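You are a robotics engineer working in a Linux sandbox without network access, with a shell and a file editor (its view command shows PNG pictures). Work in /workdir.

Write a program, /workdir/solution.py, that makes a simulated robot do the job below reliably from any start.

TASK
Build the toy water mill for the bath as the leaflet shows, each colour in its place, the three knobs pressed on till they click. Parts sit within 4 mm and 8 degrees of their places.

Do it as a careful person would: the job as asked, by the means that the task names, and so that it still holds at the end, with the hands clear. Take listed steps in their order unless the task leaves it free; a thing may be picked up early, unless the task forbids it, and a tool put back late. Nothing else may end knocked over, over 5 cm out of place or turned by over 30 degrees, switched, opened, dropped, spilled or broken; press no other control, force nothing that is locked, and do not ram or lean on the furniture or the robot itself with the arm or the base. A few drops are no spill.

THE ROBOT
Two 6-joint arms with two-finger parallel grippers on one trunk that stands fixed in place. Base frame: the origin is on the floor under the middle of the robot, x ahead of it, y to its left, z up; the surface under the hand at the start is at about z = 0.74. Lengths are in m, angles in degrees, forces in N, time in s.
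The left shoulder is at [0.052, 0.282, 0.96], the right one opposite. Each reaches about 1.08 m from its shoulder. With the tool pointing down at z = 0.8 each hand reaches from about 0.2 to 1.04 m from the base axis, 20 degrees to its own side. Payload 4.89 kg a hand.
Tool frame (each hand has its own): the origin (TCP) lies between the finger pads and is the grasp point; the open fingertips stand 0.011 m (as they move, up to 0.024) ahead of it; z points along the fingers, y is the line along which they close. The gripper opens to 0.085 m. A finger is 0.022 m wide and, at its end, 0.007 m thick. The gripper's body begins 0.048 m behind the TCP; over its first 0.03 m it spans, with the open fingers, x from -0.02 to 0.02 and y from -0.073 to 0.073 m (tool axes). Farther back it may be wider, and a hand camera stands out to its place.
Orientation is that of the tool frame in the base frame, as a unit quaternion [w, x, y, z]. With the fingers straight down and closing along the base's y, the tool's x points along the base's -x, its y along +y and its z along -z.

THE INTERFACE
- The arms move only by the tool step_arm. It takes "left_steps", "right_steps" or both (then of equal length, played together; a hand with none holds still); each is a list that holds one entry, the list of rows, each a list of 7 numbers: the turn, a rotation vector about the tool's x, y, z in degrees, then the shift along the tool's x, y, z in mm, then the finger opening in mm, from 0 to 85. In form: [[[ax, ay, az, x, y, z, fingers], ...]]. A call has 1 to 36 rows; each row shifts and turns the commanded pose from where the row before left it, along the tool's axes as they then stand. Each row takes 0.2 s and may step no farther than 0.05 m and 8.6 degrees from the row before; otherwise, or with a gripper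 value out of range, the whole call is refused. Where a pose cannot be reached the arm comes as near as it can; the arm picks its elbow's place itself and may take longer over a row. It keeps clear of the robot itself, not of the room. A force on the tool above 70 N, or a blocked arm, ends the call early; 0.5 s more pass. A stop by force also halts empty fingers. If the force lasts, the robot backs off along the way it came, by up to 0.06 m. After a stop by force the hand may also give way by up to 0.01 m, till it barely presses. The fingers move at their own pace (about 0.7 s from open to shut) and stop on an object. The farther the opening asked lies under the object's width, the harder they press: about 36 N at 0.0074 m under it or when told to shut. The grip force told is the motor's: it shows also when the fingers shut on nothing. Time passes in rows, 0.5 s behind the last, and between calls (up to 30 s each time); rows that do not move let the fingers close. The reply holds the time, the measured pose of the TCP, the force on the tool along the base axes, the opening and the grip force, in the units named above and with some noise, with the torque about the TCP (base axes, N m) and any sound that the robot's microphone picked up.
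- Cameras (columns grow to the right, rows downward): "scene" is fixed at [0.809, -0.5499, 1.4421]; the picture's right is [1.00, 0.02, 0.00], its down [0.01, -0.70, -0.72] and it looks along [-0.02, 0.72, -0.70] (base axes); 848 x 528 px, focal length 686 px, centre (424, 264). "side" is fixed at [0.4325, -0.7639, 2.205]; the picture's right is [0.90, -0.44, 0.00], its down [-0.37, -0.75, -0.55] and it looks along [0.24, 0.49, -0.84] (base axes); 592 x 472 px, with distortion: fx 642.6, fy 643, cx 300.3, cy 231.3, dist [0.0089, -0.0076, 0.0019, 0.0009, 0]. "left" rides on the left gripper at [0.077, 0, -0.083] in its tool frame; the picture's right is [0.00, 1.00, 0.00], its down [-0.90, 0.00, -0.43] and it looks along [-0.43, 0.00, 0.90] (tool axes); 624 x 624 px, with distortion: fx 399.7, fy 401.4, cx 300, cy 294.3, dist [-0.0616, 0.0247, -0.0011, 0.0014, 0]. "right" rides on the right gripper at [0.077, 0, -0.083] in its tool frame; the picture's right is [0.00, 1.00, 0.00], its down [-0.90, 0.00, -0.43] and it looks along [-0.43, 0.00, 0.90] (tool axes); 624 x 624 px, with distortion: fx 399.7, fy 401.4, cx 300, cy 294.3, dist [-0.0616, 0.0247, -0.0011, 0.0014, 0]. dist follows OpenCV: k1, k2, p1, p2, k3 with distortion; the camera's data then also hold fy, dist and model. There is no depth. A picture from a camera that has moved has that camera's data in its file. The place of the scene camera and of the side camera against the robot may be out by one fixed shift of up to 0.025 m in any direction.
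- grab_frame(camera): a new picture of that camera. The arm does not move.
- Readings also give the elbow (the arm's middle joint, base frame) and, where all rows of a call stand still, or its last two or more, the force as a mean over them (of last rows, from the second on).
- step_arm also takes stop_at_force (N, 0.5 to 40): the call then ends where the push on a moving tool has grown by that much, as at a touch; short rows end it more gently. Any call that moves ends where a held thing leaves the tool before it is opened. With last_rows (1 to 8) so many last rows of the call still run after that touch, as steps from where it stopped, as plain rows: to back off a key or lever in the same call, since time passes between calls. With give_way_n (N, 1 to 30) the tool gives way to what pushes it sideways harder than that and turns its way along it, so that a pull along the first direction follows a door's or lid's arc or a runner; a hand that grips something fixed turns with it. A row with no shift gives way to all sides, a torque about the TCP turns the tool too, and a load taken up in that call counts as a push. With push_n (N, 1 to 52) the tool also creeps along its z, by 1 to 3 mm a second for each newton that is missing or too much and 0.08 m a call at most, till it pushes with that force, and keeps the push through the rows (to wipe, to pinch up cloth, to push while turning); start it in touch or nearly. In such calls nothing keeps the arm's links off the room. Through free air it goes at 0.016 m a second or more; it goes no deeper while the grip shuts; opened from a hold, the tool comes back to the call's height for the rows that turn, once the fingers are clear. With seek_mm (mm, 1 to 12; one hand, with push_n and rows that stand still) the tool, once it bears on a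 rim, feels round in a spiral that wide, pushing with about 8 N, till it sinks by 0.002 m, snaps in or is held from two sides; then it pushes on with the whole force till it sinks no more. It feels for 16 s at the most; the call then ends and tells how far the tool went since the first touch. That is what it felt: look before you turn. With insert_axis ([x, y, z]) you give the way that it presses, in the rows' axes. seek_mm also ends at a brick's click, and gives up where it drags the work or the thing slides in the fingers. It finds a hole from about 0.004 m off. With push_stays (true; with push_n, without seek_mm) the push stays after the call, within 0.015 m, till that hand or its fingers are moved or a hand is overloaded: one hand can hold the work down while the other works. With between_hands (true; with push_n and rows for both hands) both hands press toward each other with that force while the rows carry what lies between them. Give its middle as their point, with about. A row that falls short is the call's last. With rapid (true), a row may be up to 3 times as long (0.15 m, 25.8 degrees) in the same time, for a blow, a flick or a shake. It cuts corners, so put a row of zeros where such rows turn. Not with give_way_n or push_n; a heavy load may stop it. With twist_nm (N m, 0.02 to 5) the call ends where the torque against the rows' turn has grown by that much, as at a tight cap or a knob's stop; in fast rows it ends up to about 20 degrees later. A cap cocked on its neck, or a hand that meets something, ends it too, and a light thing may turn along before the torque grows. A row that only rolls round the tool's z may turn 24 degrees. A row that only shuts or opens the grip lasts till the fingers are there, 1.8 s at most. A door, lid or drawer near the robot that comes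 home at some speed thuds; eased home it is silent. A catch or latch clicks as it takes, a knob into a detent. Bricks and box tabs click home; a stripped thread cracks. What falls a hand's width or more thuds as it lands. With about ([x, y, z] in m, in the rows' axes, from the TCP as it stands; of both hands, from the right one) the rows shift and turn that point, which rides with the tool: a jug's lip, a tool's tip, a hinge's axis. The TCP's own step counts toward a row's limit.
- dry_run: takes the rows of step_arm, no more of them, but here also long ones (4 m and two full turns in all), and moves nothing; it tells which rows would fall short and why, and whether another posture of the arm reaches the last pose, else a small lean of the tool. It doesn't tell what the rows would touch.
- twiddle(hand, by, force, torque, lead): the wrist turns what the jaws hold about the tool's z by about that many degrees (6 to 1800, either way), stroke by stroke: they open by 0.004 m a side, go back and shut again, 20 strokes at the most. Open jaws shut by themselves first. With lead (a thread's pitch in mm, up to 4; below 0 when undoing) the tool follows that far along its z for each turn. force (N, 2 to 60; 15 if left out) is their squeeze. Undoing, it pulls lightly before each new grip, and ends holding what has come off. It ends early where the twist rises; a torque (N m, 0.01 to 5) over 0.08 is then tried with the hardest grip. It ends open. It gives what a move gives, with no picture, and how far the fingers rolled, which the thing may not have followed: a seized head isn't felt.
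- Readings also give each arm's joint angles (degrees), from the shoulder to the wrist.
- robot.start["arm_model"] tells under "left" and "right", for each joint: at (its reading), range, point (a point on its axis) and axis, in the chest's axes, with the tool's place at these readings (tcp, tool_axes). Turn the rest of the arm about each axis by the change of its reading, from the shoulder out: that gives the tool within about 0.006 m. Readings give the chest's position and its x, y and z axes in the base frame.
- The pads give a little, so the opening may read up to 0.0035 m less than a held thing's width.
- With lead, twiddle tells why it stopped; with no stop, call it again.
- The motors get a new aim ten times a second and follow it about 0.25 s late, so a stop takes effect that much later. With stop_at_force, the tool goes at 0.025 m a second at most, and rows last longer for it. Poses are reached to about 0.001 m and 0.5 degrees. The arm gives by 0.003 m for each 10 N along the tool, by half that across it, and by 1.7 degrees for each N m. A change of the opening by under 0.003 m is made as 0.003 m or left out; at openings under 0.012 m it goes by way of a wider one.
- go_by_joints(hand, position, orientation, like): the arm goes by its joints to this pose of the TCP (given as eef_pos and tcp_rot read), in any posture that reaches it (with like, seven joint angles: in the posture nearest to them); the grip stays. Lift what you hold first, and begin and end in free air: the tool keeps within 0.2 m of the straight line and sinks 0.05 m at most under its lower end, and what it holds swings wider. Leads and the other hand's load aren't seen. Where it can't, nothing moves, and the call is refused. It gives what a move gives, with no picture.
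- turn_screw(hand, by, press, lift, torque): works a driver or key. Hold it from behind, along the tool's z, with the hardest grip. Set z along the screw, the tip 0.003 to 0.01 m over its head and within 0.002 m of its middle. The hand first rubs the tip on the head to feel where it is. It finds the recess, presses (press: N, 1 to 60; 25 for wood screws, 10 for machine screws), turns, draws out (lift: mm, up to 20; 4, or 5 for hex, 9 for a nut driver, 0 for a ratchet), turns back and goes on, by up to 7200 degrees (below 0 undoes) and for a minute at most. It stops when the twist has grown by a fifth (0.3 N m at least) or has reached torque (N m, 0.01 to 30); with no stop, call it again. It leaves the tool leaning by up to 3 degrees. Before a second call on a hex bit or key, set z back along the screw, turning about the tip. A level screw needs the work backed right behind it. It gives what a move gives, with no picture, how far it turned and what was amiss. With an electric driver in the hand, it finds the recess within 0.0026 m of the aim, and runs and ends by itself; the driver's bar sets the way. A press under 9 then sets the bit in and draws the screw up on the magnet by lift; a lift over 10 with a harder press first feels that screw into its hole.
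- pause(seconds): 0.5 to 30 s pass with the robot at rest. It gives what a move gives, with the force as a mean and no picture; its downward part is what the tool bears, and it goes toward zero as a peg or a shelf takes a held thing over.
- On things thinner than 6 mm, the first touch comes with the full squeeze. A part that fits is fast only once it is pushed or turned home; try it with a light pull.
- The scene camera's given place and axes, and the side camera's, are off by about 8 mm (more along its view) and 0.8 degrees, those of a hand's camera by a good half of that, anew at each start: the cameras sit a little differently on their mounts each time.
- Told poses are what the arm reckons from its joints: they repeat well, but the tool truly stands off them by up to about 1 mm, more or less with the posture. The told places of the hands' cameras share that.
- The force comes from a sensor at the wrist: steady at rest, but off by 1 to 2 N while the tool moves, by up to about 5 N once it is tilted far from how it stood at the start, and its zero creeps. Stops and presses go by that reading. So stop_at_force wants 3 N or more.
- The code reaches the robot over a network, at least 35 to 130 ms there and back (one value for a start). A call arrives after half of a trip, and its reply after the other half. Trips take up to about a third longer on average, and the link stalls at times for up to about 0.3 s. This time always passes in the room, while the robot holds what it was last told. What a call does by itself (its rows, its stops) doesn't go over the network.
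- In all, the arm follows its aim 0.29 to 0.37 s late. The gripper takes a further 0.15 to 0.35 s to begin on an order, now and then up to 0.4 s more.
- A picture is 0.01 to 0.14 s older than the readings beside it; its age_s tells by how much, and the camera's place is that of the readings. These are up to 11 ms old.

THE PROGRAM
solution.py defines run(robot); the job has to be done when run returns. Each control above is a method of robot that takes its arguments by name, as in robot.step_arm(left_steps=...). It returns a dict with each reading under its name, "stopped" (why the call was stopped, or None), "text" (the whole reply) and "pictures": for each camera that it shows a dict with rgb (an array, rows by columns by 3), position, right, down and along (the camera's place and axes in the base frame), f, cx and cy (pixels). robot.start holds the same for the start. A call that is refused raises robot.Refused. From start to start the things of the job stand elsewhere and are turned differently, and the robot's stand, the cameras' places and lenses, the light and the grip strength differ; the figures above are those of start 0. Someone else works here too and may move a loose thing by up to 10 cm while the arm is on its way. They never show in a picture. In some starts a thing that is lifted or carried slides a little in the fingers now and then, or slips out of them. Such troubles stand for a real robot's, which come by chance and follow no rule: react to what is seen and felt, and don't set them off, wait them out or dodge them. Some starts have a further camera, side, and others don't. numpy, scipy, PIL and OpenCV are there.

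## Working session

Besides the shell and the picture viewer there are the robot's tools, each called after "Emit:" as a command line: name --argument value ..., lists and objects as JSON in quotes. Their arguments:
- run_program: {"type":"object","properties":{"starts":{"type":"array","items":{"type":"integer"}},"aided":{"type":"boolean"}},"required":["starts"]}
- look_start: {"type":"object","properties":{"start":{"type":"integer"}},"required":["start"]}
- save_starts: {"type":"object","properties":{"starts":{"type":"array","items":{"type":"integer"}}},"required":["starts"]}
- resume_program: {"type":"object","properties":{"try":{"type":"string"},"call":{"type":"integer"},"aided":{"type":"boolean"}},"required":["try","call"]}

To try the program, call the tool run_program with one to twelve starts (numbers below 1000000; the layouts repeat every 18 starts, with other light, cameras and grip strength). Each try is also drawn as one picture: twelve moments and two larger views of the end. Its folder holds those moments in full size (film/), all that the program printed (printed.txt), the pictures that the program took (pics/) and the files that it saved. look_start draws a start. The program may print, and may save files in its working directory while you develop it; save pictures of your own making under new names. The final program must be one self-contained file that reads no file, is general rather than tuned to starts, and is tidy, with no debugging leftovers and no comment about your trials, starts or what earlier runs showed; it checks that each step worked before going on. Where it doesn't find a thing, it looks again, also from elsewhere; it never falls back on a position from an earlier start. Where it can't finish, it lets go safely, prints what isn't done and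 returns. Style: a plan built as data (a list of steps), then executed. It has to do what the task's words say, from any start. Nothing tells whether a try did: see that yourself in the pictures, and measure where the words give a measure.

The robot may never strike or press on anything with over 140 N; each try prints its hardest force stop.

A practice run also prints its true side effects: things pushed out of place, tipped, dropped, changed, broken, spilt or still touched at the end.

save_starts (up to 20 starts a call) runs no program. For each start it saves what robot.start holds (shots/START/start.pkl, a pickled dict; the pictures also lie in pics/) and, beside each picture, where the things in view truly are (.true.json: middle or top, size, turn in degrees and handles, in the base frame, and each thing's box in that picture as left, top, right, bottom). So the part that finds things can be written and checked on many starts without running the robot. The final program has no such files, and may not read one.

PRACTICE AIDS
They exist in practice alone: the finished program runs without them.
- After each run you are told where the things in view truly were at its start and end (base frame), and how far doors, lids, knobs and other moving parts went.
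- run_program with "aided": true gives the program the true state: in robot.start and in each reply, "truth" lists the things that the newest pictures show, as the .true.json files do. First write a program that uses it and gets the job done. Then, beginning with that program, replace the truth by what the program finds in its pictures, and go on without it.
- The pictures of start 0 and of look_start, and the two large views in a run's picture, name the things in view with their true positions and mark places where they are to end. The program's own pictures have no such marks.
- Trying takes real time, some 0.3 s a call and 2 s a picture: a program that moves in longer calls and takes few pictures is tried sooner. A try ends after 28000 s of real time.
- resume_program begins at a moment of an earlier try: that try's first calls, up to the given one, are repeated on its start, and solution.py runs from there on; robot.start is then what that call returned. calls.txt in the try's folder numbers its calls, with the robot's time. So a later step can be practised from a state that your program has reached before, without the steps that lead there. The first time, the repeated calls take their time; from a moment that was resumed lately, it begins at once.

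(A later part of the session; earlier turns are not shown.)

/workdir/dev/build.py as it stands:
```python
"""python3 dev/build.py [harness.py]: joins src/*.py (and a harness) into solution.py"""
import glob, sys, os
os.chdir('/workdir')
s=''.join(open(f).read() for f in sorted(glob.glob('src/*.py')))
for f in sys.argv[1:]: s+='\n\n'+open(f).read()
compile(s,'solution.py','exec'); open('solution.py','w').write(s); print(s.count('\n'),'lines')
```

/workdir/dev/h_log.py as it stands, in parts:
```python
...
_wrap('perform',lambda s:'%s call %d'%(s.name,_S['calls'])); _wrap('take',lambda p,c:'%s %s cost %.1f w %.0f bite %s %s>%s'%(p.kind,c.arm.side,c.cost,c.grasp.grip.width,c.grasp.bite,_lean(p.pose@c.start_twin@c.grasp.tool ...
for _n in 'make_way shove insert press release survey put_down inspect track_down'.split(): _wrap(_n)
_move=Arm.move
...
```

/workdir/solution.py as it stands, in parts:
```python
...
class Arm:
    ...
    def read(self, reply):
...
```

```bash
cd /workdir; sed -n 204,216p runs/017_start42/out.txt | cut -c1-200; sed -n 916,929p runs/017_start42/out.txt | cut -c1-200;  sed -n 1010,1040p runs/017_start42/out.txt | cut -c1-200; sed -n 1174,1205p runs/017_start42/out.txt | cut -c1-200;  sed -n 1253,1265p runs/017_start42/out.txt | cut -c1-200
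```

```text
TAKE long bridge left cost 3.5 w 50 bite 2.5 0/-95>-0/-89 real 292
  #110 t267 l n13  [693.7 204.5 876.7] F [-0.45, -0.09, -0.05] w 62.4  g-p [ 0.4 -0.  -0.1]
  #111 LOOK left pic 37
    fit long bridge v1 297/357 cov 0.95 at [690.3 164.9 764.7] d [-0.08  0.29 -0.28  0.05  0.01 -0.07] 
  #112 t273 l n7 6 [694.1 205.1 762.9] F [-0.62, -0.51, 0.44] w 62.4  g-p [-0.  -0.3 -0.2]
  #113 LOOK left pic 38
    fit long bridge v1 199/266 cov 0.96 at [690.4 164.6 764.7] d [ 0.12 -0.38 -0.34  0.03 -0.    0.04] 
  #114 t275 l n1  [694.1 205.1 762.9] F [-0.68, -0.55, 0.47] w 49.9 
INSERT  real 299
  #115 t277 l n9  [694.  205.2 792.6] F [-0.87, -0.41, -0.87] w 49.9  g-p [ 0.1 -0.4 -0.9]
  #116 t280 l n13  [822.  189.7 906.2] F [0.1, -0.2, 0.3] w 43.2 stopped in row 9 (left hand): the held thing left the tool; the commanded pose is now the measured one g-p [36.4 -4.8 -1. ]
PRINT Trouble: the long bridge slipped out of the fingers
SURVEY  real 305
TAKE short bridge left cost 3.1 w 50 bite 2.5 -0/-101>-0/-90 real 1357
  #444 t1404 r n35  [ 521.9 -480.8 1039.9] F [-0.79, -0.37, -0.16] w 29.5  g-p [-1.9  0.8  0.1]
  #445 t1410 l n29  [662.7 -50.5 877.4] F [-0.33, -0.97, 0.35] w 62.4  g-p [-0.4 -0.2 -0.8]
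  #446 LOOK left pic 163
    fit short bridge v1 217/228 cov 0.96 at [662.4 -50.3 743.8] d [ 0.13  0.45 -0.19  0.02 -0.   -0.15] 
  #447 t1416 l n7 6 [662.6 -51.  762.8] F [-0.2, -1.11, 0.44] w 62.4  g-p [-0.2  0.7 -0.1]
  #448 LOOK left pic 164
    fit short bridge v1 222/259 cov 0.89 at [662.4 -51.2 743.6] d [ 0.01 -0.88 -0.35  0.03 -0.   -0.02] 
  #449 t1418 l n1  [662.6 -51.  763. ] F [-0.26, -1.15, 0.74] w 49.9 
INSERT  real 1369
  #450 t1420 l n9  [662.3 -50.6 785.6] F [-0.2, -1.0, -0.39] w 49.9  g-p [ 0.1  0.3 -0.2]
  #451 t1422 l n21  [749.8  56.5 826.3] F [-0.2, -0.7, -0.4] w 43.7 stopped in row 8 (left hand): the held thing left the tool; the commanded pose is now the measured one g-p [109.9 136.6 146.3]
PRINT Trouble: the short bridge slipped out of the fingers
SURVEY  real 1372
  #492 LOOK left pic 180
    fit white knob v1 51/53 cov 0.98 at [784.9 127.5 750.4] d [ 0.82 -0.06  0.01 -0.   -0.    1.91] 
  #493 t1533 l n6 6 [773.2 128.5 770.8] F [-0.84, 0.27, 1.57] w 34.1  g-p [-0.4 -0.2  0.2]
  #494 LOOK left pic 181
    fit white knob v1 27/56 cov 0.39 at [785.3 127.6 750.6] d [ 0.4   0.09  0.17  0.   -0.   -0.03] 
  #495 t1534 l n1  [772.6 127.8 771. ] F [-0.76, -0.2, 1.73] w 21.6 
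INSERT  real 1463
  #496 t1537 l n9  [772.6 128.6 805.3] F [-1.22, 0.47, 1.21] w 21.6  g-p [ 0.2 -0.3 -0.3]
  #497 t1541 l n14  [847.2 243.9 979.6] F [-0.58, -0.17, 1.5] w 21.6  g-p [0.3 0.2 0.2]
  #498 LOOK left pic 182
    SLID white knob 5/10 d [  1.03   0.   -10.2   -0.01   0.73   0.  ] 
    fit base v1 35/36 cov 0.92 at [859.9 143.8 768. ] d [-0.24 -0.13 -0.02 -0.01  0.    0.1 ] 
    fit green pillar v1 62/62 cov 0.78 at [859.3 244.7 882.7] d [0.11 0.58 0.01 0.07 0.03 0.01] 
  #499 t1542 l n3 6 [846.6 244.6 979.6] F [-0.52, 0.13, 1.43] w 21.6  g-p [-0.8 -0.1  0.2]
  #500 LOOK left pic 183
    held white knob 3/8 d [0. 0. 0. 0. 0. 0.] 
    fit base v1 35/35 cov 0.94 at [859.6 143.7 768. ] d [-0.24 -0.14 -0.02 -0.01  0.    0.23] 
    fit green pillar v2 125/125 cov 0.77 at [859.3 244.6 882.7] d [0.64 0.02 0.04 0.   0.05 0.  ] 
PRINT Trouble: the left white knob isn't seen over its place
PUT_DOWN  real 1475
  #501 t1545 l n9  [ 846.   244.  1019.6] F [-0.5, 0.67, 1.22] w 21.6  g-p [0.3 0.6 0.3]
  #502 t1551 l n24  [ 751.2 -109.1  831.8] F [-0.52, 0.85, 1.37] w 21.6  g-p [0.3 0.  0.9]
  #503 LOOK left pic 184
    held white knob 3/50 d [0. 0. 0. 0. 0. 0.] 
  #504 t1552 l n4 6 [ 751.7 -108.7  819.8] F [-1.03, 0.45, 1.57] w 21.6  g-p [-0.2 -0.4 -0.1]
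  #505 t1559 l n30 5 [ 753.7 -109.5  779. ] F [-0.68, 0.82, 1.22] w 21.6  g-p [-2.2  0.4 -0.3]
RELEASE  real 1494
  #506 t1561 l n1  [ 753.7 -109.5  779. ] F [-0.71, 0.84, 1.24] w 29.5 
  #507 t1563 l n9  [ 753.5 -109.5  884.3] F [-0.91, 0.62, 1.37] w 29.5  g-p [-2.   0.4 -0.3]
SURVEY  real 1496
  #508 t1567 l n16  [712.6 169.8 990.4] F [-0.33, -0.65, 0.34] w 85.2  g-p [-2.6  0.2 -0.4]
TAKE large funnel left cost 0.8 w 56 bite 16 7/7>7/-60 real 1657
  #577 t1724 l n9  [860.7 143.1 983. ] F [-0.98, -0.6, -0.33] w 0.0  g-p [-0.8  0.3 -0.1]
  #578 t1727 l n16  [789.1 375.7 874.8] F [-0.66, -0.34, 0.54] w 67.7  g-p [-0.2  0.8  1.5]
  #579 LOOK left pic 207
    fit large funnel v1 93/93 cov 0.90 at [789.9 376.7 762. ] d [ 0.47  0.15  0.02 -0.    0.    0.05] 
  #580 t1732 l n6 6 [789.7 376.1 781.6] F [-0.53, -0.88, 0.9] w 67.7  g-p [-0.3  0.6  0.4]
  #581 LOOK left pic 208
    fit large funnel v1 122/129 cov 0.87 at [789.7 376.6 762. ] d [-0.19 -0.16  0.01 -0.   -0.01  0.16] 
  #582 t1734 l n1  [789.6 376.1 781.8] F [-0.57, -0.93, 1.12] w 55.7 
INSERT  real 1667
  #583 t1737 l n9  [789.7 376.3 803.4] F [-0.76, 0.0, 0.27] w 55.7  g-p [-0.3  0.4  0.2]
  #584 t1741 l n18  [860.6 193.7 982.3] F [-0.75, -0.39, 0.49] w 54.7  g-p [-1.  -0.  -0.3]
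  #585 LOOK left pic 209
    held large funnel 6/100 d [0. 0. 0. 0. 0. 0.] 
    fit base v1 175/176 cov 0.93 at [860.2 143.7 768. ] d [ 0.19  0.19 -0.03  0.02 -0.01 -0.  ] 
    fit short bridge v1 130/131 cov 0.87 at [860.3 193.5 914. ] d [ 0.45 -0.25 -0.   -0.05 -0.01  0.06] 
  #586 t1743 l n4 6 [860.3 194.  969.9] F [-0.63, -0.25, 0.62] w 54.7  g-p [-0.1 -0.4 -0.3]
  #587 LOOK left pic 210
    held large funnel 5/104 d [0. 0. 0. 0. 0. 0.] 
    fit base v1 171/172 cov 0.95 at [860.1 144.  768. ] d [-0.07  0.28 -0.01  0.02 -0.    0.01] 
    fit short bridge v2 239/241 cov 0.86 at [860.2 193.7 914. ] d [ 0.04 -0.16 -0.01 -0.02 -0.01 -0.01] 
PRINT Trouble: the large funnel isn't seen over its place
PUT_DOWN  real 1676
  #588 t1746 l n9  [ 860.3  193.9 1012.8] F [-0.56, -0.29, 0.67] w 54.7  g-p [-0.  -0.1 -0.4]
  #589 t1750 l n18  [789.2 375.9 834.2] F [-0.79, -0.44, 0.56] w 54.7  g-p [ 0.4  0.7 -0.6]
  #590 LOOK left pic 211
    held large funnel 5/104 d [0. 0. 0. 0. 0. 0.] 
  #591 t1752 l n4 6 [789.9 376.7 820.7] F [-0.29, -0.68, 0.65] w 54.7  g-p [-0.3 -0.1 -0.1]
  #592 t1759 l n30 5 [789.9 376.2 778.2] F [-0.3, -0.16, 0.58] w 54.7  g-p [-0.3  0.4  1.4]
RELEASE  real 1689
  #593 t1760 l n1  [789.9 376.2 778.3] F [-0.37, -0.16, 0.68] w 64.1 
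  #594 t1763 l n9  [789.5 376.3 876.1] F [-0.62, -0.41, 0.55] w 64.1  g-p [0.1 0.3 1.3]
TAKE large funnel left cost 0.9 w 56 bite 16 7/14>7/46 real 1740
  #618 t1834 l n24  [789.9 376.4 870.9] F [0.0, -0.57, 0.27] w 67.9  g-p [-0.2 -0.3 -0.4]
  #619 LOOK left pic 222
    fit large funnel v1 97/97 cov 0.90 at [790.3 376.1 762. ] d [ 0.04 -0.13  0.01 -0.   -0.   -0.51] 
  #620 t1839 l n6 6 [789.3 376.1 781.9] F [-0.18, -0.34, 0.95] w 67.9  g-p [ 0.4 -0.1  0.1]
  #621 LOOK left pic 223
    fit large funnel v1 120/126 cov 0.83 at [790.1 376.3 762. ] d [-0.13  0.19 -0.04  0.   -0.   -0.22] 
  #622 t1841 l n1  [789.5 376.2 782.4] F [-0.35, -0.26, 2.27] w 55.9 
INSERT  real 1750
  #623 t1844 l n9  [789.3 375.9 803.8] F [-0.15, -0.05, -0.18] w 55.9  g-p [0.4 0.1 0.2]
  #624 t1845 l n17  [801.  347.5 893.9] F [-0.6, -0.5, 0.0] w 49.9 stopped in row 5 (left hand): the held thing left the tool; the commanded pose is now the measured one g-p [  59.1 -154.3   88.6]
PRINT Trouble: the large funnel slipped out of the fingers
SURVEY  real 1754
```

```bash
cd /workdir; sed -i "s/for _n in 'make_way/for _n in 'make_way/" dev/h_log.py; python3 dev/build.py dev/h_log.py; python3 -c "import ast;ast.parse(open('solution.py').read())"
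```

```text
2226 lines
```

Emit:
run_program --starts '[44,45,46,47,48,49,50,51,52,53,54,55]'

```text
start 44: the program ran to its end; ended at 1147 s after 492 calls; force stops 0; side effects: none; picture: runs/019_start44/film.png
truly, at the start (base frame, m): water mill base middle [0.911, 0.152, 0.768], turned -81.0 degrees; orange mill pillar middle [0.834, 0.375, 0.789], turned -83.0 degrees; green mill pillar middle [0.974, -0.058, 0.786], turned -68.0 degrees; orange mill pillar middle [1.026, 0.28, 0.789], turned -75.0 degrees; green mill pillar middle [0.855, -0.052, 0.786], turned -113.0 degrees; purple mill pillar middle [0.944, 0.431, 0.794], turned -84.0 degrees; red paddle wheel middle [0.82, 0.473, 0.766], turned -115.0 degrees; yellow paddle wheel middle [0.646, 0.367, 0.766], turned -87.0 degrees; pink paddle wheel middle [0.92, -0.139, 0.766], turned -121.0 degrees; long mill bridge middle [0.675, 0.178, 0.765], turned -96.0 degrees; short mill bridge middle [0.673, -0.078, 0.744], turned -98.0 degrees; mill spinner middle [0.774, -0.061, 0.747], turned -105.0 degrees; small mill funnel middle [0.76, -0.137, 0.758], turned -87.0 degrees; large mill funnel middle [0.766, 0.316, 0.762], turned -85.0 degrees; mill sieve middle [0.695, 0.459, 0.753], turned -63.0 degrees; toy buoy middle [0.779, 0.065, 0.763], turned -66.0 degrees
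truly, at the end (base frame, m): water mill base middle [0.909, 0.161, 0.768], turned -83.0 degrees; orange mill pillar middle [0.909, 0.161, 0.803], turned -132.0 degrees; green mill pillar middle [0.909, 0.16, 0.882], turned -86.0 degrees; orange mill pillar middle [0.898, 0.259, 0.803], turned -114.0 degrees; green mill pillar middle [0.898, 0.26, 0.882], turned -128.0 degrees; purple mill pillar middle [0.921, 0.061, 0.808], turned -118.0 degrees; red paddle wheel middle [0.903, 0.211, 0.788], turned -83.0 degrees; yellow paddle wheel middle [0.914, 0.111, 0.788], turned -83.0 degrees; pink paddle wheel middle [0.904, 0.21, 0.87], turned -84.0 degrees; long mill bridge middle [0.909, 0.16, 0.853], turned -83.0 degrees; short mill bridge middle [0.904, 0.211, 0.914], turned -84.0 degrees; mill spinner middle [0.921, 0.061, 0.843], turned -84.0 degrees; small mill funnel middle [0.916, 0.11, 0.846], turned -100.0 degrees; large mill funnel middle [0.904, 0.211, 0.932], turned -144.0 degrees; mill sieve middle [0.903, 0.211, 0.957], turned -86.0 degrees; toy buoy middle [0.876, 0.068, 0.778], turned 21.0 degrees
Trouble: the yellow wheel isn't between the fingers
Trouble: the mill isn't where it was
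Trouble: the red knob slipped out of the fingers
Trouble: the sieve slipped out of the fingers
The water mill is built.
real 1367

start 45: the program ran to its end; ended at 868 s after 394 calls; force stops 0; side effects: none; picture: runs/019_start45/film.png
truly, at the start (base frame, m): water mill base middle [0.896, 0.136, 0.768], turned -90.0 degrees; orange mill pillar middle [0.854, 0.32, 0.789], turned -120.0 degrees; green mill pillar middle [0.904, -0.036, 0.786], turned -109.0 degrees; orange mill pillar middle [0.926, 0.379, 0.789], turned -54.0 degrees; green mill pillar middle [0.849, -0.04, 0.786], turned -102.0 degrees; purple mill pillar middle [1.014, 0.329, 0.794], turned -106.0 degrees; red paddle wheel middle [0.838, 0.442, 0.766], turned -70.0 degrees; yellow paddle wheel middle [0.678, 0.353, 0.766], turned -96.0 degrees; pink paddle wheel middle [0.895, -0.127, 0.766], turned -76.0 degrees; long mill bridge middle [0.667, 0.175, 0.765], turned -98.0 degrees; short mill bridge middle [0.687, -0.118, 0.744], turned -74.0 degrees; mill spinner middle [0.783, -0.034, 0.747], turned -82.0 degrees; small mill funnel middle [0.799, -0.107, 0.758], turned -101.0 degrees; large mill funnel middle [0.768, 0.326, 0.762], turned -101.0 degrees; mill sieve middle [0.758, 0.477, 0.753], turned -92.0 degrees; toy buoy middle [0.769, 0.035, 0.763], turned -104.0 degrees
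truly, at the end (base frame, m): water mill base middle [0.896, 0.136, 0.768], turned -89.0 degrees; orange mill pillar middle [0.895, 0.236, 0.803], turned -171.0 degrees; green mill pillar middle [0.895, 0.236, 0.882], turned -66.0 degrees; orange mill pillar middle [0.896, 0.136, 0.803], turned -131.0 degrees; green mill pillar middle [0.896, 0.136, 0.882], turned -168.0 degrees; purple mill pillar middle [0.897, 0.036, 0.808], turned -102.0 degrees; red paddle wheel middle [0.896, 0.186, 0.788], turned -89.0 degrees; yellow paddle wheel middle [0.896, 0.086, 0.788], turned -90.0 degrees; pink paddle wheel middle [0.897, 0.186, 0.87], turned -90.0 degrees; long mill bridge middle [0.897, 0.136, 0.853], turned -90.0 degrees; short mill bridge middle [0.896, 0.186, 0.914], turned -90.0 degrees; mill spinner middle [0.897, 0.036, 0.843], turned -90.0 degrees; small mill funnel middle [0.897, 0.086, 0.846], turned -154.0 degrees; large mill funnel middle [0.897, 0.186, 0.932], turned -165.0 degrees; mill sieve middle [0.896, 0.186, 0.957], turned -128.0 degrees; toy buoy middle [0.853, 0.047, 0.778], turned -26.0 degrees
Trouble: the mill's orange pillar isn't seen
Trouble: the left hand met something on its way down
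The water mill is built.
real 1082

start 46: the program ran to its end; ended at 851 s after 362 calls; force stops 0; side effects: none; picture: runs/019_start46/film.png
truly, at the start (base frame, m): water mill base middle [0.864, 0.155, 0.768], turned -91.0 degrees; orange mill pillar middle [0.865, 0.354, 0.789], turned -54.0 degrees; green mill pillar middle [0.928, -0.034, 0.786], turned -90.0 degrees; orange mill pillar middle [0.921, 0.376, 0.789], turned -95.0 degrees; green mill pillar middle [0.839, -0.017, 0.786], turned -112.0 degrees; purple mill pillar middle [0.998, 0.33, 0.794], turned -63.0 degrees; red paddle wheel middle [0.802, 0.463, 0.766], turned -108.0 degrees; yellow paddle wheel middle [0.662, 0.357, 0.766], turned -106.0 degrees; pink paddle wheel middle [0.891, -0.12, 0.766], turned -89.0 degrees; long mill bridge middle [0.652, 0.164, 0.765], turned -91.0 degrees; short mill bridge middle [0.689, -0.086, 0.744], turned -89.0 degrees; mill spinner middle [0.772, -0.045, 0.747], turned -92.0 degrees; small mill funnel middle [0.77, -0.116, 0.758], turned -86.0 degrees; large mill funnel middle [0.755, 0.349, 0.762], turned -96.0 degrees; mill sieve middle [0.694, 0.445, 0.753], turned -88.0 degrees; toy buoy middle [0.739, 0.05, 0.763], turned -105.0 degrees
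truly, at the end (base frame, m): water mill base middle [0.864, 0.155, 0.768], turned -92.0 degrees; orange mill pillar middle [0.866, 0.255, 0.803], turned -129.0 degrees; green mill pillar middle [0.864, 0.155, 0.882], turned -135.0 degrees; orange mill pillar middle [0.864, 0.155, 0.803], turned -150.0 degrees; green mill pillar middle [0.866, 0.255, 0.882], turned -168.0 degrees; purple mill pillar middle [0.861, 0.055, 0.808], turned -125.0 degrees; red paddle wheel middle [0.864, 0.205, 0.788], turned -92.0 degrees; yellow paddle wheel middle [0.862, 0.105, 0.788], turned -91.0 degrees; pink paddle wheel middle [0.867, 0.204, 0.87], turned -92.0 degrees; long mill bridge middle [0.864, 0.155, 0.853], turned -92.0 degrees; short mill bridge middle [0.865, 0.204, 0.914], turned -91.0 degrees; mill spinner middle [0.861, 0.054, 0.843], turned 179.0 degrees; small mill funnel middle [0.862, 0.105, 0.846], turned -118.0 degrees; large mill funnel middle [0.865, 0.204, 0.932], turned -154.0 degrees; mill sieve middle [0.865, 0.204, 0.957], turned -108.0 degrees; toy buoy middle [0.817, 0.068, 0.778], turned -120.0 degrees
Trouble: the green pillar slipped out of the fingers
The water mill is built.
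real 1053

start 47: the program ran to its end; ended at 1083 s after 439 calls; force stops 0; side effects: none; picture: runs/019_start47/film.png
truly, at the start (base frame, m): water mill base middle [0.887, 0.154, 0.768], turned -96.0 degrees; orange mill pillar middle [0.764, 0.284, 0.789], turned -95.0 degrees; green mill pillar middle [0.995, 0.054, 0.786], turned -74.0 degrees; orange mill pillar middle [0.942, 0.352, 0.789], turned -93.0 degrees; green mill pillar middle [0.901, -0.024, 0.786], turned -84.0 degrees; purple mill pillar middle [0.924, 0.395, 0.794], turned -54.0 degrees; red paddle wheel middle [0.805, 0.472, 0.766], turned -87.0 degrees; yellow paddle wheel middle [0.677, 0.349, 0.766], turned -81.0 degrees; pink paddle wheel middle [0.927, -0.171, 0.766], turned -65.0 degrees; long mill bridge middle [0.695, 0.166, 0.765], turned -90.0 degrees; short mill bridge middle [0.656, -0.066, 0.744], turned -99.0 degrees; mill spinner middle [0.758, -0.026, 0.747], turned -84.0 degrees; small mill funnel middle [0.812, -0.148, 0.758], turned -120.0 degrees; large mill funnel middle [0.808, 0.38, 0.762], turned -99.0 degrees; mill sieve middle [0.718, 0.49, 0.753], turned -93.0 degrees; toy buoy middle [0.758, 0.039, 0.763], turned -80.0 degrees
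truly, at the end (base frame, m): water mill base middle [0.887, 0.154, 0.768], turned -96.0 degrees; orange mill pillar middle [0.886, 0.154, 0.803], turned -159.0 degrees; green mill pillar middle [0.897, 0.252, 0.882], turned -45.0 degrees; orange mill pillar middle [0.897, 0.253, 0.803], turned 9.0 degrees; green mill pillar middle [0.886, 0.154, 0.882], turned -112.0 degrees; purple mill pillar middle [0.876, 0.054, 0.808], turned -125.0 degrees; red paddle wheel middle [0.89, 0.203, 0.788], turned -96.0 degrees; yellow paddle wheel middle [0.881, 0.104, 0.788], turned -96.0 degrees; pink paddle wheel middle [0.892, 0.203, 0.87], turned -96.0 degrees; long mill bridge middle [0.887, 0.154, 0.853], turned -96.0 degrees; short mill bridge middle [0.892, 0.203, 0.914], turned -97.0 degrees; mill spinner middle [0.876, 0.054, 0.843], turned -96.0 degrees; small mill funnel middle [0.882, 0.104, 0.846], turned -46.0 degrees; large mill funnel middle [0.892, 0.203, 0.932], turned -67.0 degrees; mill sieve middle [0.892, 0.203, 0.957], turned -117.0 degrees; toy buoy middle [0.833, 0.07, 0.778], turned -4.0 degrees
Trouble: the yellow wheel slipped out of the fingers
Trouble: the short bridge slipped out of the fingers
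Trouble: the short bridge couldn't be grasped as it lay
The water mill is built.
real 1242

start 48: the program ran to its end; ended at 830 s after 373 calls; force stops 0; side effects: none; picture: runs/019_start48/film.png
truly, at the start (base frame, m): water mill base middle [0.905, 0.145, 0.768], turned -88.0 degrees; orange mill pillar middle [0.838, 0.361, 0.789], turned -89.0 degrees; green mill pillar middle [0.906, -0.046, 0.786], turned -70.0 degrees; orange mill pillar middle [0.889, 0.342, 0.789], turned -116.0 degrees; green mill pillar middle [0.954, -0.056, 0.786], turned -78.0 degrees; purple mill pillar middle [0.928, 0.384, 0.794], turned -91.0 degrees; red paddle wheel middle [0.783, 0.445, 0.766], turned -85.0 degrees; yellow paddle wheel middle [0.69, 0.341, 0.766], turned -106.0 degrees; pink paddle wheel middle [0.969, -0.142, 0.766], turned -62.0 degrees; long mill bridge middle [0.669, 0.159, 0.765], turned -88.0 degrees; short mill bridge middle [0.758, -0.155, 0.744], turned -90.0 degrees; mill spinner middle [0.771, 0.025, 0.747], turned -55.0 degrees; small mill funnel middle [0.869, -0.14, 0.758], turned -104.0 degrees; large mill funnel middle [0.773, 0.33, 0.762], turned -95.0 degrees; mill sieve middle [0.689, 0.473, 0.753], turned -91.0 degrees; toy buoy middle [0.845, -0.047, 0.763], turned -119.0 degrees
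truly, at the end (base frame, m): water mill base middle [0.905, 0.145, 0.768], turned -88.0 degrees; orange mill pillar middle [0.905, 0.146, 0.803], turned -156.0 degrees; green mill pillar middle [0.901, 0.245, 0.882], turned -91.0 degrees; orange mill pillar middle [0.901, 0.245, 0.803], turned 175.0 degrees; green mill pillar middle [0.905, 0.146, 0.882], turned -120.0 degrees; purple mill pillar middle [0.909, 0.045, 0.808], turned -136.0 degrees; red paddle wheel middle [0.903, 0.196, 0.788], turned -88.0 degrees; yellow paddle wheel middle [0.906, 0.096, 0.788], turned -88.0 degrees; pink paddle wheel middle [0.903, 0.194, 0.87], turned -88.0 degrees; long mill bridge middle [0.905, 0.145, 0.853], turned -88.0 degrees; short mill bridge middle [0.903, 0.196, 0.914], turned -88.0 degrees; mill spinner middle [0.909, 0.045, 0.843], turned 2.0 degrees; small mill funnel middle [0.907, 0.095, 0.846], turned -129.0 degrees; large mill funnel middle [0.903, 0.195, 0.932], turned -141.0 degrees; mill sieve middle [0.903, 0.195, 0.957], turned -118.0 degrees; toy buoy middle [0.864, 0.055, 0.778], turned -90.0 degrees
Trouble: the red wheel isn't between the fingers
The water mill is built.
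real 1051

start 49: the program ran to its end; ended at 1052 s after 457 calls; force stops 0; side effects: none; picture: runs/019_start49/film.png
truly, at the start (base frame, m): water mill base middle [0.895, 0.132, 0.768], turned -92.0 degrees; orange mill pillar middle [0.868, 0.327, 0.789], turned -74.0 degrees; green mill pillar middle [0.961, -0.039, 0.786], turned -86.0 degrees; orange mill pillar middle [0.794, 0.274, 0.789], turned -86.0 degrees; green mill pillar middle [0.909, -0.053, 0.786], turned -74.0 degrees; purple mill pillar middle [1.006, 0.365, 0.794], turned -105.0 degrees; red paddle wheel middle [0.845, 0.417, 0.766], turned -94.0 degrees; yellow paddle wheel middle [0.683, 0.345, 0.766], turned -84.0 degrees; pink paddle wheel middle [0.918, -0.174, 0.766], turned -73.0 degrees; long mill bridge middle [0.687, 0.142, 0.765], turned -87.0 degrees; short mill bridge middle [0.667, -0.117, 0.744], turned -109.0 degrees; mill spinner middle [0.768, 0.013, 0.747], turned -95.0 degrees; small mill funnel middle [0.754, -0.115, 0.758], turned -81.0 degrees; large mill funnel middle [0.766, 0.342, 0.762], turned -88.0 degrees; mill sieve middle [0.764, 0.509, 0.753], turned -106.0 degrees; toy buoy middle [0.861, -0.037, 0.763], turned -86.0 degrees
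truly, at the end (base frame, m): water mill base middle [0.893, 0.13, 0.768], turned -92.0 degrees; orange mill pillar middle [0.897, 0.23, 0.803], turned -132.0 degrees; green mill pillar middle [0.897, 0.23, 0.882], turned -147.0 degrees; orange mill pillar middle [0.893, 0.13, 0.803], turned -138.0 degrees; green mill pillar middle [0.893, 0.13, 0.882], turned -35.0 degrees; purple mill pillar middle [0.889, 0.03, 0.808], turned -105.0 degrees; red paddle wheel middle [0.895, 0.179, 0.788], turned -92.0 degrees; yellow paddle wheel middle [0.89, 0.08, 0.788], turned -92.0 degrees; pink paddle wheel middle [0.895, 0.179, 0.87], turned -93.0 degrees; long mill bridge middle [0.893, 0.129, 0.853], turned -92.0 degrees; short mill bridge middle [0.895, 0.18, 0.914], turned -93.0 degrees; mill spinner middle [0.889, 0.029, 0.843], turned -93.0 degrees; small mill funnel middle [0.89, 0.079, 0.846], turned -114.0 degrees; large mill funnel middle [0.895, 0.179, 0.932], turned -158.0 degrees; mill sieve middle [0.895, 0.179, 0.957], turned -119.0 degrees; toy buoy middle [0.845, 0.043, 0.778], turned -4.0 degrees
Trouble: the purple pillar doesn't go into its place
Trouble: the short bridge slipped out of the fingers
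The water mill is built.
real 1244

start 50: the program ran to its end; ended at 722 s after 322 calls; force stops 0; side effects: none; picture: runs/019_start50/film.png
truly, at the start (base frame, m): water mill base middle [0.872, 0.157, 0.768], turned -90.0 degrees; orange mill pillar middle [0.869, 0.376, 0.789], turned -81.0 degrees; green mill pillar middle [0.905, -0.063, 0.786], turned -104.0 degrees; orange mill pillar middle [0.902, 0.328, 0.789], turned -70.0 degrees; green mill pillar middle [0.843, -0.048, 0.786], turned -109.0 degrees; purple mill pillar middle [0.924, 0.424, 0.794], turned -123.0 degrees; red paddle wheel middle [0.845, 0.474, 0.766], turned -99.0 degrees; yellow paddle wheel middle [0.675, 0.342, 0.766], turned -102.0 degrees; pink paddle wheel middle [0.845, -0.177, 0.766], turned -98.0 degrees; long mill bridge middle [0.67, 0.148, 0.765], turned -80.0 degrees; short mill bridge middle [0.652, -0.067, 0.744], turned -88.0 degrees; mill spinner middle [0.763, -0.032, 0.747], turned -87.0 degrees; small mill funnel middle [0.76, -0.11, 0.758], turned -100.0 degrees; large mill funnel middle [0.761, 0.344, 0.762], turned -95.0 degrees; mill sieve middle [0.709, 0.465, 0.753], turned -85.0 degrees; toy buoy middle [0.749, 0.051, 0.763], turned -89.0 degrees
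truly, at the end (base frame, m): water mill base middle [0.872, 0.157, 0.768], turned -90.0 degrees; orange mill pillar middle [0.871, 0.158, 0.803], turned -144.0 degrees; green mill pillar middle [0.872, 0.158, 0.882], turned -136.0 degrees; orange mill pillar middle [0.872, 0.257, 0.803], turned -93.0 degrees; green mill pillar middle [0.872, 0.257, 0.882], turned -29.0 degrees; purple mill pillar middle [0.872, 0.058, 0.808], turned 149.0 degrees; red paddle wheel middle [0.87, 0.207, 0.788], turned -90.0 degrees; yellow paddle wheel middle [0.871, 0.107, 0.788], turned -90.0 degrees; pink paddle wheel middle [0.871, 0.208, 0.87], turned -90.0 degrees; long mill bridge middle [0.872, 0.158, 0.853], turned -90.0 degrees; short mill bridge middle [0.872, 0.208, 0.914], turned -90.0 degrees; mill spinner middle [0.872, 0.058, 0.843], turned -90.0 degrees; small mill funnel middle [0.872, 0.107, 0.846], turned -126.0 degrees; large mill funnel middle [0.872, 0.208, 0.932], turned -163.0 degrees; mill sieve middle [0.871, 0.208, 0.957], turned -111.0 degrees; toy buoy middle [0.827, 0.069, 0.778], turned -75.0 degrees
The water mill is built.
real 931

start 51: the program ran to its end; ended at 782 s after 344 calls; force stops 0; side effects: none; picture: runs/019_start51/film.png
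truly, at the start (base frame, m): water mill base middle [0.87, 0.153, 0.768], turned -97.0 degrees; orange mill pillar middle [0.865, 0.327, 0.789], turned -76.0 degrees; green mill pillar middle [0.938, -0.042, 0.786], turned -120.0 degrees; orange mill pillar middle [0.923, 0.354, 0.789], turned -87.0 degrees; green mill pillar middle [0.894, -0.023, 0.786], turned -107.0 degrees; purple mill pillar middle [0.866, 0.394, 0.794], turned -130.0 degrees; red paddle wheel middle [0.822, 0.464, 0.766], turned -98.0 degrees; yellow paddle wheel middle [0.681, 0.315, 0.766], turned -102.0 degrees; pink paddle wheel middle [0.95, -0.108, 0.766], turned -94.0 degrees; long mill bridge middle [0.666, 0.14, 0.765], turned -82.0 degrees; short mill bridge middle [0.696, -0.104, 0.744], turned -95.0 degrees; mill spinner middle [0.795, -0.063, 0.747], turned -93.0 degrees; small mill funnel middle [0.772, -0.139, 0.758], turned -73.0 degrees; large mill funnel middle [0.797, 0.372, 0.762], turned -66.0 degrees; mill sieve middle [0.656, 0.414, 0.753], turned -70.0 degrees; toy buoy middle [0.752, 0.029, 0.763], turned -104.0 degrees
truly, at the end (base frame, m): water mill base middle [0.87, 0.152, 0.768], turned -97.0 degrees; orange mill pillar middle [0.882, 0.252, 0.803], turned -75.0 degrees; green mill pillar middle [0.87, 0.153, 0.882], turned -171.0 degrees; orange mill pillar middle [0.87, 0.153, 0.803], turned 178.0 degrees; green mill pillar middle [0.882, 0.251, 0.882], turned -28.0 degrees; purple mill pillar middle [0.858, 0.053, 0.808], turned 138.0 degrees; red paddle wheel middle [0.875, 0.202, 0.788], turned -97.0 degrees; yellow paddle wheel middle [0.863, 0.103, 0.788], turned -97.0 degrees; pink paddle wheel middle [0.876, 0.202, 0.87], turned -97.0 degrees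; long mill bridge middle [0.87, 0.153, 0.853], turned -97.0 degrees; short mill bridge middle [0.876, 0.202, 0.914], turned 83.0 degrees; mill spinner middle [0.857, 0.053, 0.843], turned -97.0 degrees; small mill funnel middle [0.864, 0.103, 0.846], turned 14.0 degrees; large mill funnel middle [0.876, 0.202, 0.932], turned -13.0 degrees; mill sieve middle [0.876, 0.202, 0.957], turned -87.0 degrees; toy buoy middle [0.815, 0.071, 0.778], turned -150.0 degrees
The water mill is built.
real 971

start 52: the program ran to its end; ended at 831 s after 363 calls; force stops 0; side effects: none; picture: runs/019_start52/film.png
truly, at the start (base frame, m): water mill base middle [0.899, 0.157, 0.768], turned -84.0 degrees; orange mill pillar middle [0.852, 0.341, 0.789], turned -126.0 degrees; green mill pillar middle [0.928, -0.018, 0.786], turned -118.0 degrees; orange mill pillar middle [0.92, 0.332, 0.789], turned -95.0 degrees; green mill pillar middle [0.855, -0.028, 0.786], turned -99.0 degrees; purple mill pillar middle [0.945, 0.383, 0.794], turned -59.0 degrees; red paddle wheel middle [0.807, 0.438, 0.766], turned -78.0 degrees; yellow paddle wheel middle [0.678, 0.336, 0.766], turned -78.0 degrees; pink paddle wheel middle [0.983, -0.158, 0.766], turned -112.0 degrees; long mill bridge middle [0.65, 0.127, 0.765], turned -87.0 degrees; short mill bridge middle [0.67, -0.095, 0.744], turned -89.0 degrees; mill spinner middle [0.758, -0.048, 0.747], turned -89.0 degrees; small mill funnel middle [0.818, -0.126, 0.758], turned -123.0 degrees; large mill funnel middle [0.766, 0.349, 0.762], turned -106.0 degrees; mill sieve middle [0.675, 0.446, 0.753], turned -111.0 degrees; toy buoy middle [0.772, 0.073, 0.763], turned -88.0 degrees
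truly, at the end (base frame, m): water mill base middle [0.899, 0.156, 0.768], turned -85.0 degrees; orange mill pillar middle [0.899, 0.156, 0.803], turned 170.0 degrees; green mill pillar middle [0.889, 0.256, 0.882], turned -82.0 degrees; orange mill pillar middle [0.889, 0.256, 0.803], turned -170.0 degrees; green mill pillar middle [0.899, 0.157, 0.882], turned -139.0 degrees; purple mill pillar middle [0.909, 0.056, 0.808], turned -116.0 degrees; red paddle wheel middle [0.894, 0.205, 0.788], turned -85.0 degrees; yellow paddle wheel middle [0.903, 0.106, 0.788], turned -85.0 degrees; pink paddle wheel middle [0.894, 0.205, 0.87], turned -84.0 degrees; long mill bridge middle [0.899, 0.156, 0.853], turned -84.0 degrees; short mill bridge middle [0.894, 0.206, 0.914], turned -85.0 degrees; mill spinner middle [0.908, 0.056, 0.843], turned -84.0 degrees; small mill funnel middle [0.904, 0.107, 0.846], turned -146.0 degrees; large mill funnel middle [0.894, 0.207, 0.932], turned -170.0 degrees; mill sieve middle [0.894, 0.207, 0.957], turned -143.0 degrees; toy buoy middle [0.863, 0.064, 0.778], turned 7.0 degrees
Trouble: the buoy isn't between the fingers
The water mill is built.
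real 1006

start 53: the program ran to its end; ended at 702 s after 321 calls; force stops 0; side effects: none; picture: runs/019_start53/film.png
truly, at the start (base frame, m): water mill base middle [0.86, 0.158, 0.768], turned -91.0 degrees; orange mill pillar middle [0.871, 0.33, 0.789], turned -113.0 degrees; green mill pillar middle [0.91, -0.028, 0.786], turned -77.0 degrees; orange mill pillar middle [0.994, 0.353, 0.789], turned -125.0 degrees; green mill pillar middle [0.86, -0.037, 0.786], turned -75.0 degrees; purple mill pillar middle [0.936, 0.401, 0.794], turned -120.0 degrees; red paddle wheel middle [0.822, 0.436, 0.766], turned -88.0 degrees; yellow paddle wheel middle [0.687, 0.35, 0.766], turned -103.0 degrees; pink paddle wheel middle [0.903, -0.12, 0.766], turned -89.0 degrees; long mill bridge middle [0.656, 0.174, 0.765], turned -93.0 degrees; short mill bridge middle [0.694, -0.108, 0.744], turned -87.0 degrees; mill spinner middle [0.74, 0.018, 0.747], turned -98.0 degrees; small mill funnel middle [0.781, -0.137, 0.758], turned -91.0 degrees; large mill funnel middle [0.784, 0.351, 0.762], turned -84.0 degrees; mill sieve middle [0.681, 0.446, 0.753], turned -55.0 degrees; toy buoy middle [0.717, 0.127, 0.763], turned -86.0 degrees
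truly, at the end (base frame, m): water mill base middle [0.86, 0.158, 0.768], turned -91.0 degrees; orange mill pillar middle [0.86, 0.258, 0.803], turned -169.0 degrees; green mill pillar middle [0.861, 0.258, 0.882], turned -73.0 degrees; orange mill pillar middle [0.859, 0.158, 0.803], turned 172.0 degrees; green mill pillar middle [0.86, 0.159, 0.882], turned -72.0 degrees; purple mill pillar middle [0.858, 0.059, 0.808], turned 162.0 degrees; red paddle wheel middle [0.86, 0.208, 0.788], turned -91.0 degrees; yellow paddle wheel middle [0.858, 0.108, 0.788], turned -91.0 degrees; pink paddle wheel middle [0.862, 0.208, 0.87], turned -91.0 degrees; long mill bridge middle [0.86, 0.158, 0.853], turned -91.0 degrees; short mill bridge middle [0.86, 0.208, 0.914], turned -91.0 degrees; mill spinner middle [0.858, 0.058, 0.843], turned -90.0 degrees; small mill funnel middle [0.859, 0.108, 0.846], turned -121.0 degrees; large mill funnel middle [0.861, 0.208, 0.932], turned -150.0 degrees; mill sieve middle [0.86, 0.208, 0.957], turned -68.0 degrees; toy buoy middle [0.814, 0.071, 0.778], turned -46.0 degrees
The water mill is built.
real 916

start 54: the program ran to its end; ended at 747 s after 336 calls; force stops 0; side effects: none; picture: runs/019_start54/film.png
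truly, at the start (base frame, m): water mill base middle [0.853, 0.146, 0.768], turned -90.0 degrees; orange mill pillar middle [0.851, 0.35, 0.789], turned -66.0 degrees; green mill pillar middle [0.94, -0.03, 0.786], turned -74.0 degrees; orange mill pillar middle [0.953, 0.3, 0.789], turned -78.0 degrees; green mill pillar middle [0.884, -0.067, 0.786], turned -88.0 degrees; purple mill pillar middle [0.932, 0.388, 0.794], turned -98.0 degrees; red paddle wheel middle [0.799, 0.481, 0.766], turned -112.0 degrees; yellow paddle wheel middle [0.665, 0.347, 0.766], turned -59.0 degrees; pink paddle wheel middle [0.93, -0.156, 0.766], turned -97.0 degrees; long mill bridge middle [0.664, 0.147, 0.765], turned -79.0 degrees; short mill bridge middle [0.675, -0.113, 0.744], turned -89.0 degrees; mill spinner middle [0.752, -0.044, 0.747], turned -77.0 degrees; small mill funnel middle [0.769, -0.127, 0.758], turned -69.0 degrees; large mill funnel middle [0.78, 0.344, 0.762], turned -96.0 degrees; mill sieve middle [0.691, 0.439, 0.753], turned -93.0 degrees; toy buoy middle [0.75, 0.068, 0.763], turned -80.0 degrees
truly, at the end (base frame, m): water mill base middle [0.852, 0.145, 0.768], turned -90.0 degrees; orange mill pillar middle [0.851, 0.245, 0.803], turned -127.0 degrees; green mill pillar middle [0.851, 0.244, 0.882], turned -12.0 degrees; orange mill pillar middle [0.852, 0.145, 0.803], turned -134.0 degrees; green mill pillar middle [0.852, 0.145, 0.882], turned -127.0 degrees; purple mill pillar middle [0.853, 0.045, 0.808], turned -171.0 degrees; red paddle wheel middle [0.851, 0.195, 0.788], turned -89.0 degrees; yellow paddle wheel middle [0.852, 0.095, 0.788], turned -89.0 degrees; pink paddle wheel middle [0.852, 0.196, 0.87], turned -89.0 degrees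; long mill bridge middle [0.852, 0.145, 0.853], turned -89.0 degrees; short mill bridge middle [0.852, 0.195, 0.914], turned -90.0 degrees; mill spinner middle [0.853, 0.045, 0.843], turned -89.0 degrees; small mill funnel middle [0.853, 0.095, 0.846], turned -103.0 degrees; large mill funnel middle [0.851, 0.195, 0.932], turned -161.0 degrees; mill sieve middle [0.851, 0.195, 0.957], turned -113.0 degrees; toy buoy middle [0.809, 0.056, 0.778], turned -61.0 degrees
The water mill is built.
real 928

start 55: the program ran to its end; ended at 883 s after 382 calls; force stops 0; side effects: none; picture: runs/019_start55/film.png
truly, at the start (base frame, m): water mill base middle [0.884, 0.16, 0.768], turned -89.0 degrees; orange mill pillar middle [0.873, 0.326, 0.789], turned -97.0 degrees; green mill pillar middle [0.935, -0.021, 0.786], turned -117.0 degrees; orange mill pillar middle [0.99, 0.356, 0.789], turned -73.0 degrees; green mill pillar middle [0.83, -0.038, 0.786], turned -103.0 degrees; purple mill pillar middle [0.888, 0.442, 0.794], turned -60.0 degrees; red paddle wheel middle [0.786, 0.461, 0.766], turned -85.0 degrees; yellow paddle wheel middle [0.653, 0.339, 0.766], turned -100.0 degrees; pink paddle wheel middle [0.917, -0.095, 0.766], turned -108.0 degrees; long mill bridge middle [0.665, 0.158, 0.765], turned -83.0 degrees; short mill bridge middle [0.681, -0.072, 0.744], turned -105.0 degrees; mill spinner middle [0.767, -0.03, 0.747], turned -91.0 degrees; small mill funnel middle [0.824, -0.15, 0.758], turned -73.0 degrees; large mill funnel middle [0.787, 0.352, 0.762], turned -70.0 degrees; mill sieve middle [0.652, 0.439, 0.753], turned -56.0 degrees; toy buoy middle [0.787, 0.053, 0.763], turned -96.0 degrees
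truly, at the end (base frame, m): water mill base middle [0.884, 0.161, 0.768], turned -89.0 degrees; orange mill pillar middle [0.882, 0.261, 0.803], turned -162.0 degrees; green mill pillar middle [0.882, 0.261, 0.882], turned -136.0 degrees; orange mill pillar middle [0.884, 0.161, 0.803], turned -151.0 degrees; green mill pillar middle [0.884, 0.161, 0.882], turned -134.0 degrees; purple mill pillar middle [0.886, 0.061, 0.808], turned -112.0 degrees; red paddle wheel middle [0.883, 0.211, 0.788], turned -89.0 degrees; yellow paddle wheel middle [0.884, 0.111, 0.788], turned -89.0 degrees; pink paddle wheel middle [0.884, 0.212, 0.87], turned -89.0 degrees; long mill bridge middle [0.884, 0.162, 0.853], turned -89.0 degrees; short mill bridge middle [0.883, 0.212, 0.914], turned -89.0 degrees; mill spinner middle [0.886, 0.061, 0.843], turned -89.0 degrees; small mill funnel middle [0.885, 0.112, 0.846], turned -90.0 degrees; large mill funnel middle [0.883, 0.211, 0.932], turned -138.0 degrees; mill sieve middle [0.883, 0.211, 0.957], turned -72.0 degrees; toy buoy middle [0.841, 0.072, 0.778], turned -45.0 degrees
Trouble: the buoy isn't between the fingers
Trouble: the pink wheel slipped out of the fingers
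The water mill is built.
real 1042
```

```bash
cd /workdir; python3 dev/summ.py 019 | cut -c1-330; ls runs/019_start44/film
```

```text
019_start44 rwhe:0.4 
   !Trouble: the yellow wheel isn't between the fingers
   ywhe:0.3 buo:-0.2 lopil:[slid -10.26 -4.81],[slid -7.16 -0.95],4.8 
   !Trouble: the mill isn't where it was
   [put] [slid -0.26 -2.85] lopil:-0.5 mopil:-0.1 ppil:-0.2 lbri:0.0 pwhe:5.4,[slid -4.51 1.01],0.9 spi:0.2 sfun:0.7 rkno:<thud> 
   !Trouble: the red knob slipped out of the fingers
   [put] [put] rkno:2.2 <snap> lgpil:0.3 mgpil:0.7 sbri:0.2 lwkno:1.5 <snap> mwkno:1.9 <snap> lfun:0.5 sie 
   !Trouble: the sieve slipped out of the fingers
   sie:0.3
019_start45 rwhe:-0.3 ywhe:-0.1 buo:-0.1 lopil:-0.7 mopil:-0.6 ppil 
   !Trouble: the mill's orange pillar isn't seen
   [put] ppil:-1.0 
   !Trouble: the left hand met something on its way down
   lbri:-0.9 pwhe:0.1 spi:-0.1 sfun:[slid -2.55 -2.02],-1.7 rkno:2.0 <snap> lgpil:-0.8 mgpil:-0.4 sbri:-0.3 lwkno:1.5 <snap> mwkno:2.2 <snap> lfun:-0.1 sie:0.5
019_start46 rwhe:-0.9 ywhe:[slid -2.82 -0.61],-0.5 buo:0.1 lopil:-0.4 mopil:-0.6 ppil:-0.7 lbri:-1.3 pwhe:-0.6 spi:-0.1 sfun:-1.8 rkno:1.2 <snap> lgpil 
   !Trouble: the green pillar slipped out of the fingers
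   lgpil:-0.5 mgpil:-0.3 sbri:-1.1 lwkno:1.2 <snap> mwkno:1.7 <snap> lfun:-0.6 sie:0.0
019_start47 rwhe:-0.9 ywhe 
   !Trouble: the yellow wheel slipped out of the fingers
   buo:-0.2 lopil:-0.5 mopil:-0.4 ppil:-0.7 lbri:-1.2 [put] pwhe:-0.6 spi:-0.9 sfun:-0.1 rkno:1.4 <snap> [put] lgpil:-1.1 mgpil:-0.3 sbri 
   !Trouble: the short bridge slipped out of the fingers
   MAKE_WAY SHOVE 
   !Trouble: the short bridge couldn't be grasped as it lay
   sbri:-1.0 lwkno:1.3 <snap> mwkno:1.3 <snap> lfun:-0.6 sie:-0.2
019_start48 
   !Trouble: the red wheel isn't between the fingers
   rwhe:-0.1 ywhe:0.0 buo:-0.6 lopil:-0.2 mopil:-0.5 ppil:-0.9 lbri:-0.6 [put] pwhe:-0.1 spi:-0.1 sfun:-0.2 rkno:2.0 <snap> lgpil:-0.1 mgpil:-0.7 sbri:-0.4 lwkno:1.5 <snap> mwkno:1.7 <snap> lfun:-0.3 sie:0.1
019_start49 rwhe:-0.6 ywhe:-0.7 buo:12.1,11.6,-0.8 lopil:-0.7 mopil:-0.3 ppil:14.9,15.5,16.6,2.5,2.6,17.7 
   !Trouble: the purple pillar doesn't go into its place
   [put] [slid -2.97 -1.4] ppil:-0.8 lbri:-1.0 [put] pwhe:0.3 spi:-0.6 sfun:-2.0 rkno:1.6 <snap> [put] lgpil:-0.7 mgpil:-0.3 sbri 
   !Trouble: the short bridge slipped out of the fingers
   sbri:-0.6 lwkno:1.2 <snap> mwkno:1.5 <snap> lfun:-0.4 sie:-0.2
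019_start50 rwhe:-0.3 ywhe:-0.2 buo:0.7 lopil:0.0 mopil:0.1 ppil:-0.2 lbri:-1.1 pwhe:-0.2 spi:-0.4 sfun:0.0 rkno:1.9 <snap> lgpil:0.3 mgpil:0.1 sbri:-0.7 lwkno:1.2 <snap> mwkno:1.5 <snap> lfun:-0.2 sie:-0.5
019_start51 rwhe:0.2 ywhe:0.5 buo:0.0 lopil:0.1 mopil:0.1 ppil:-0.5 lbri:-0.6 [put] pwhe:0.3 spi:0.1 sfun:0.7 rkno:2.2 <snap> lgpil:0.0 mgpil:-0.4 sbri:-0.2 lwkno:1.7 <snap> mwkno:1.9 <snap> lfun:0.1 sie:0.2
019_start52 rwhe:-0.2 ywhe:0.0 
   !Trouble: the buoy isn't between the fingers
   buo:-0.1 lopil:0.1 mopil:-0.3 ppil:0.9 lbri:-0.5 [put] pwhe:0.0 spi:-0.4 sfun:0.2 rkno:1.8 <snap> lgpil:-0.1 mgpil:-0.2 sbri:-0.3 lwkno:1.6 <snap> mwkno:1.5 <snap> lfun:-0.1 sie:0.2
019_start53 rwhe:-0.3 ywhe:-0.1 buo:0.0 lopil:-0.3 mopil:-0.6 ppil:-0.4 lbri:-0.6 pwhe:-0.1 spi:-0.6 sfun:0.0 rkno:1.7 <snap> lgpil:-0.1 mgpil:-0.2 sbri:-0.5 lwkno:1.3 <snap> mwkno:1.7 <snap> lfun:-0.1 sie:0.1
019_start54 rwhe:-0.4 ywhe:0.0 buo:0.4 lopil:0.0 mopil:-0.5 ppil:-0.4 lbri:-0.4 [put] pwhe:-0.2 spi:-0.6 sfun:0.5 rkno:1.8 <snap> lgpil:0.2 mgpil:-0.5 sbri:-0.3 lwkno:1.4 <snap> mwkno:1.7 <snap> lfun:-0.2 sie:0.2
019_start55 rwhe:0.1 ywhe:0.3 
   !Trouble: the buoy isn't between the fingers
   buo:0.0 lopil:-0.3 mopil:0.3 ppil:-0.1 lbri:0.0 [put] 
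   !Trouble: the pink wheel slipped out of the fingers
   pwhe:0.2 spi:0.0 sfun:-1.0 rkno:2.5 <snap> lgpil:-0.1 mgpil:0.1 sbri:0.4 lwkno:1.7 <snap> mwkno:1.7 <snap> lfun:0.4 sie:0.1
00_0s.png
01_25s.png
02_101s.png
03_143s.png
04_211s.png
05_266s.png
06_381s.png
07_477s.png
08_671s.png
09_827s.png
10_1075s.png
11_1147s.png
```

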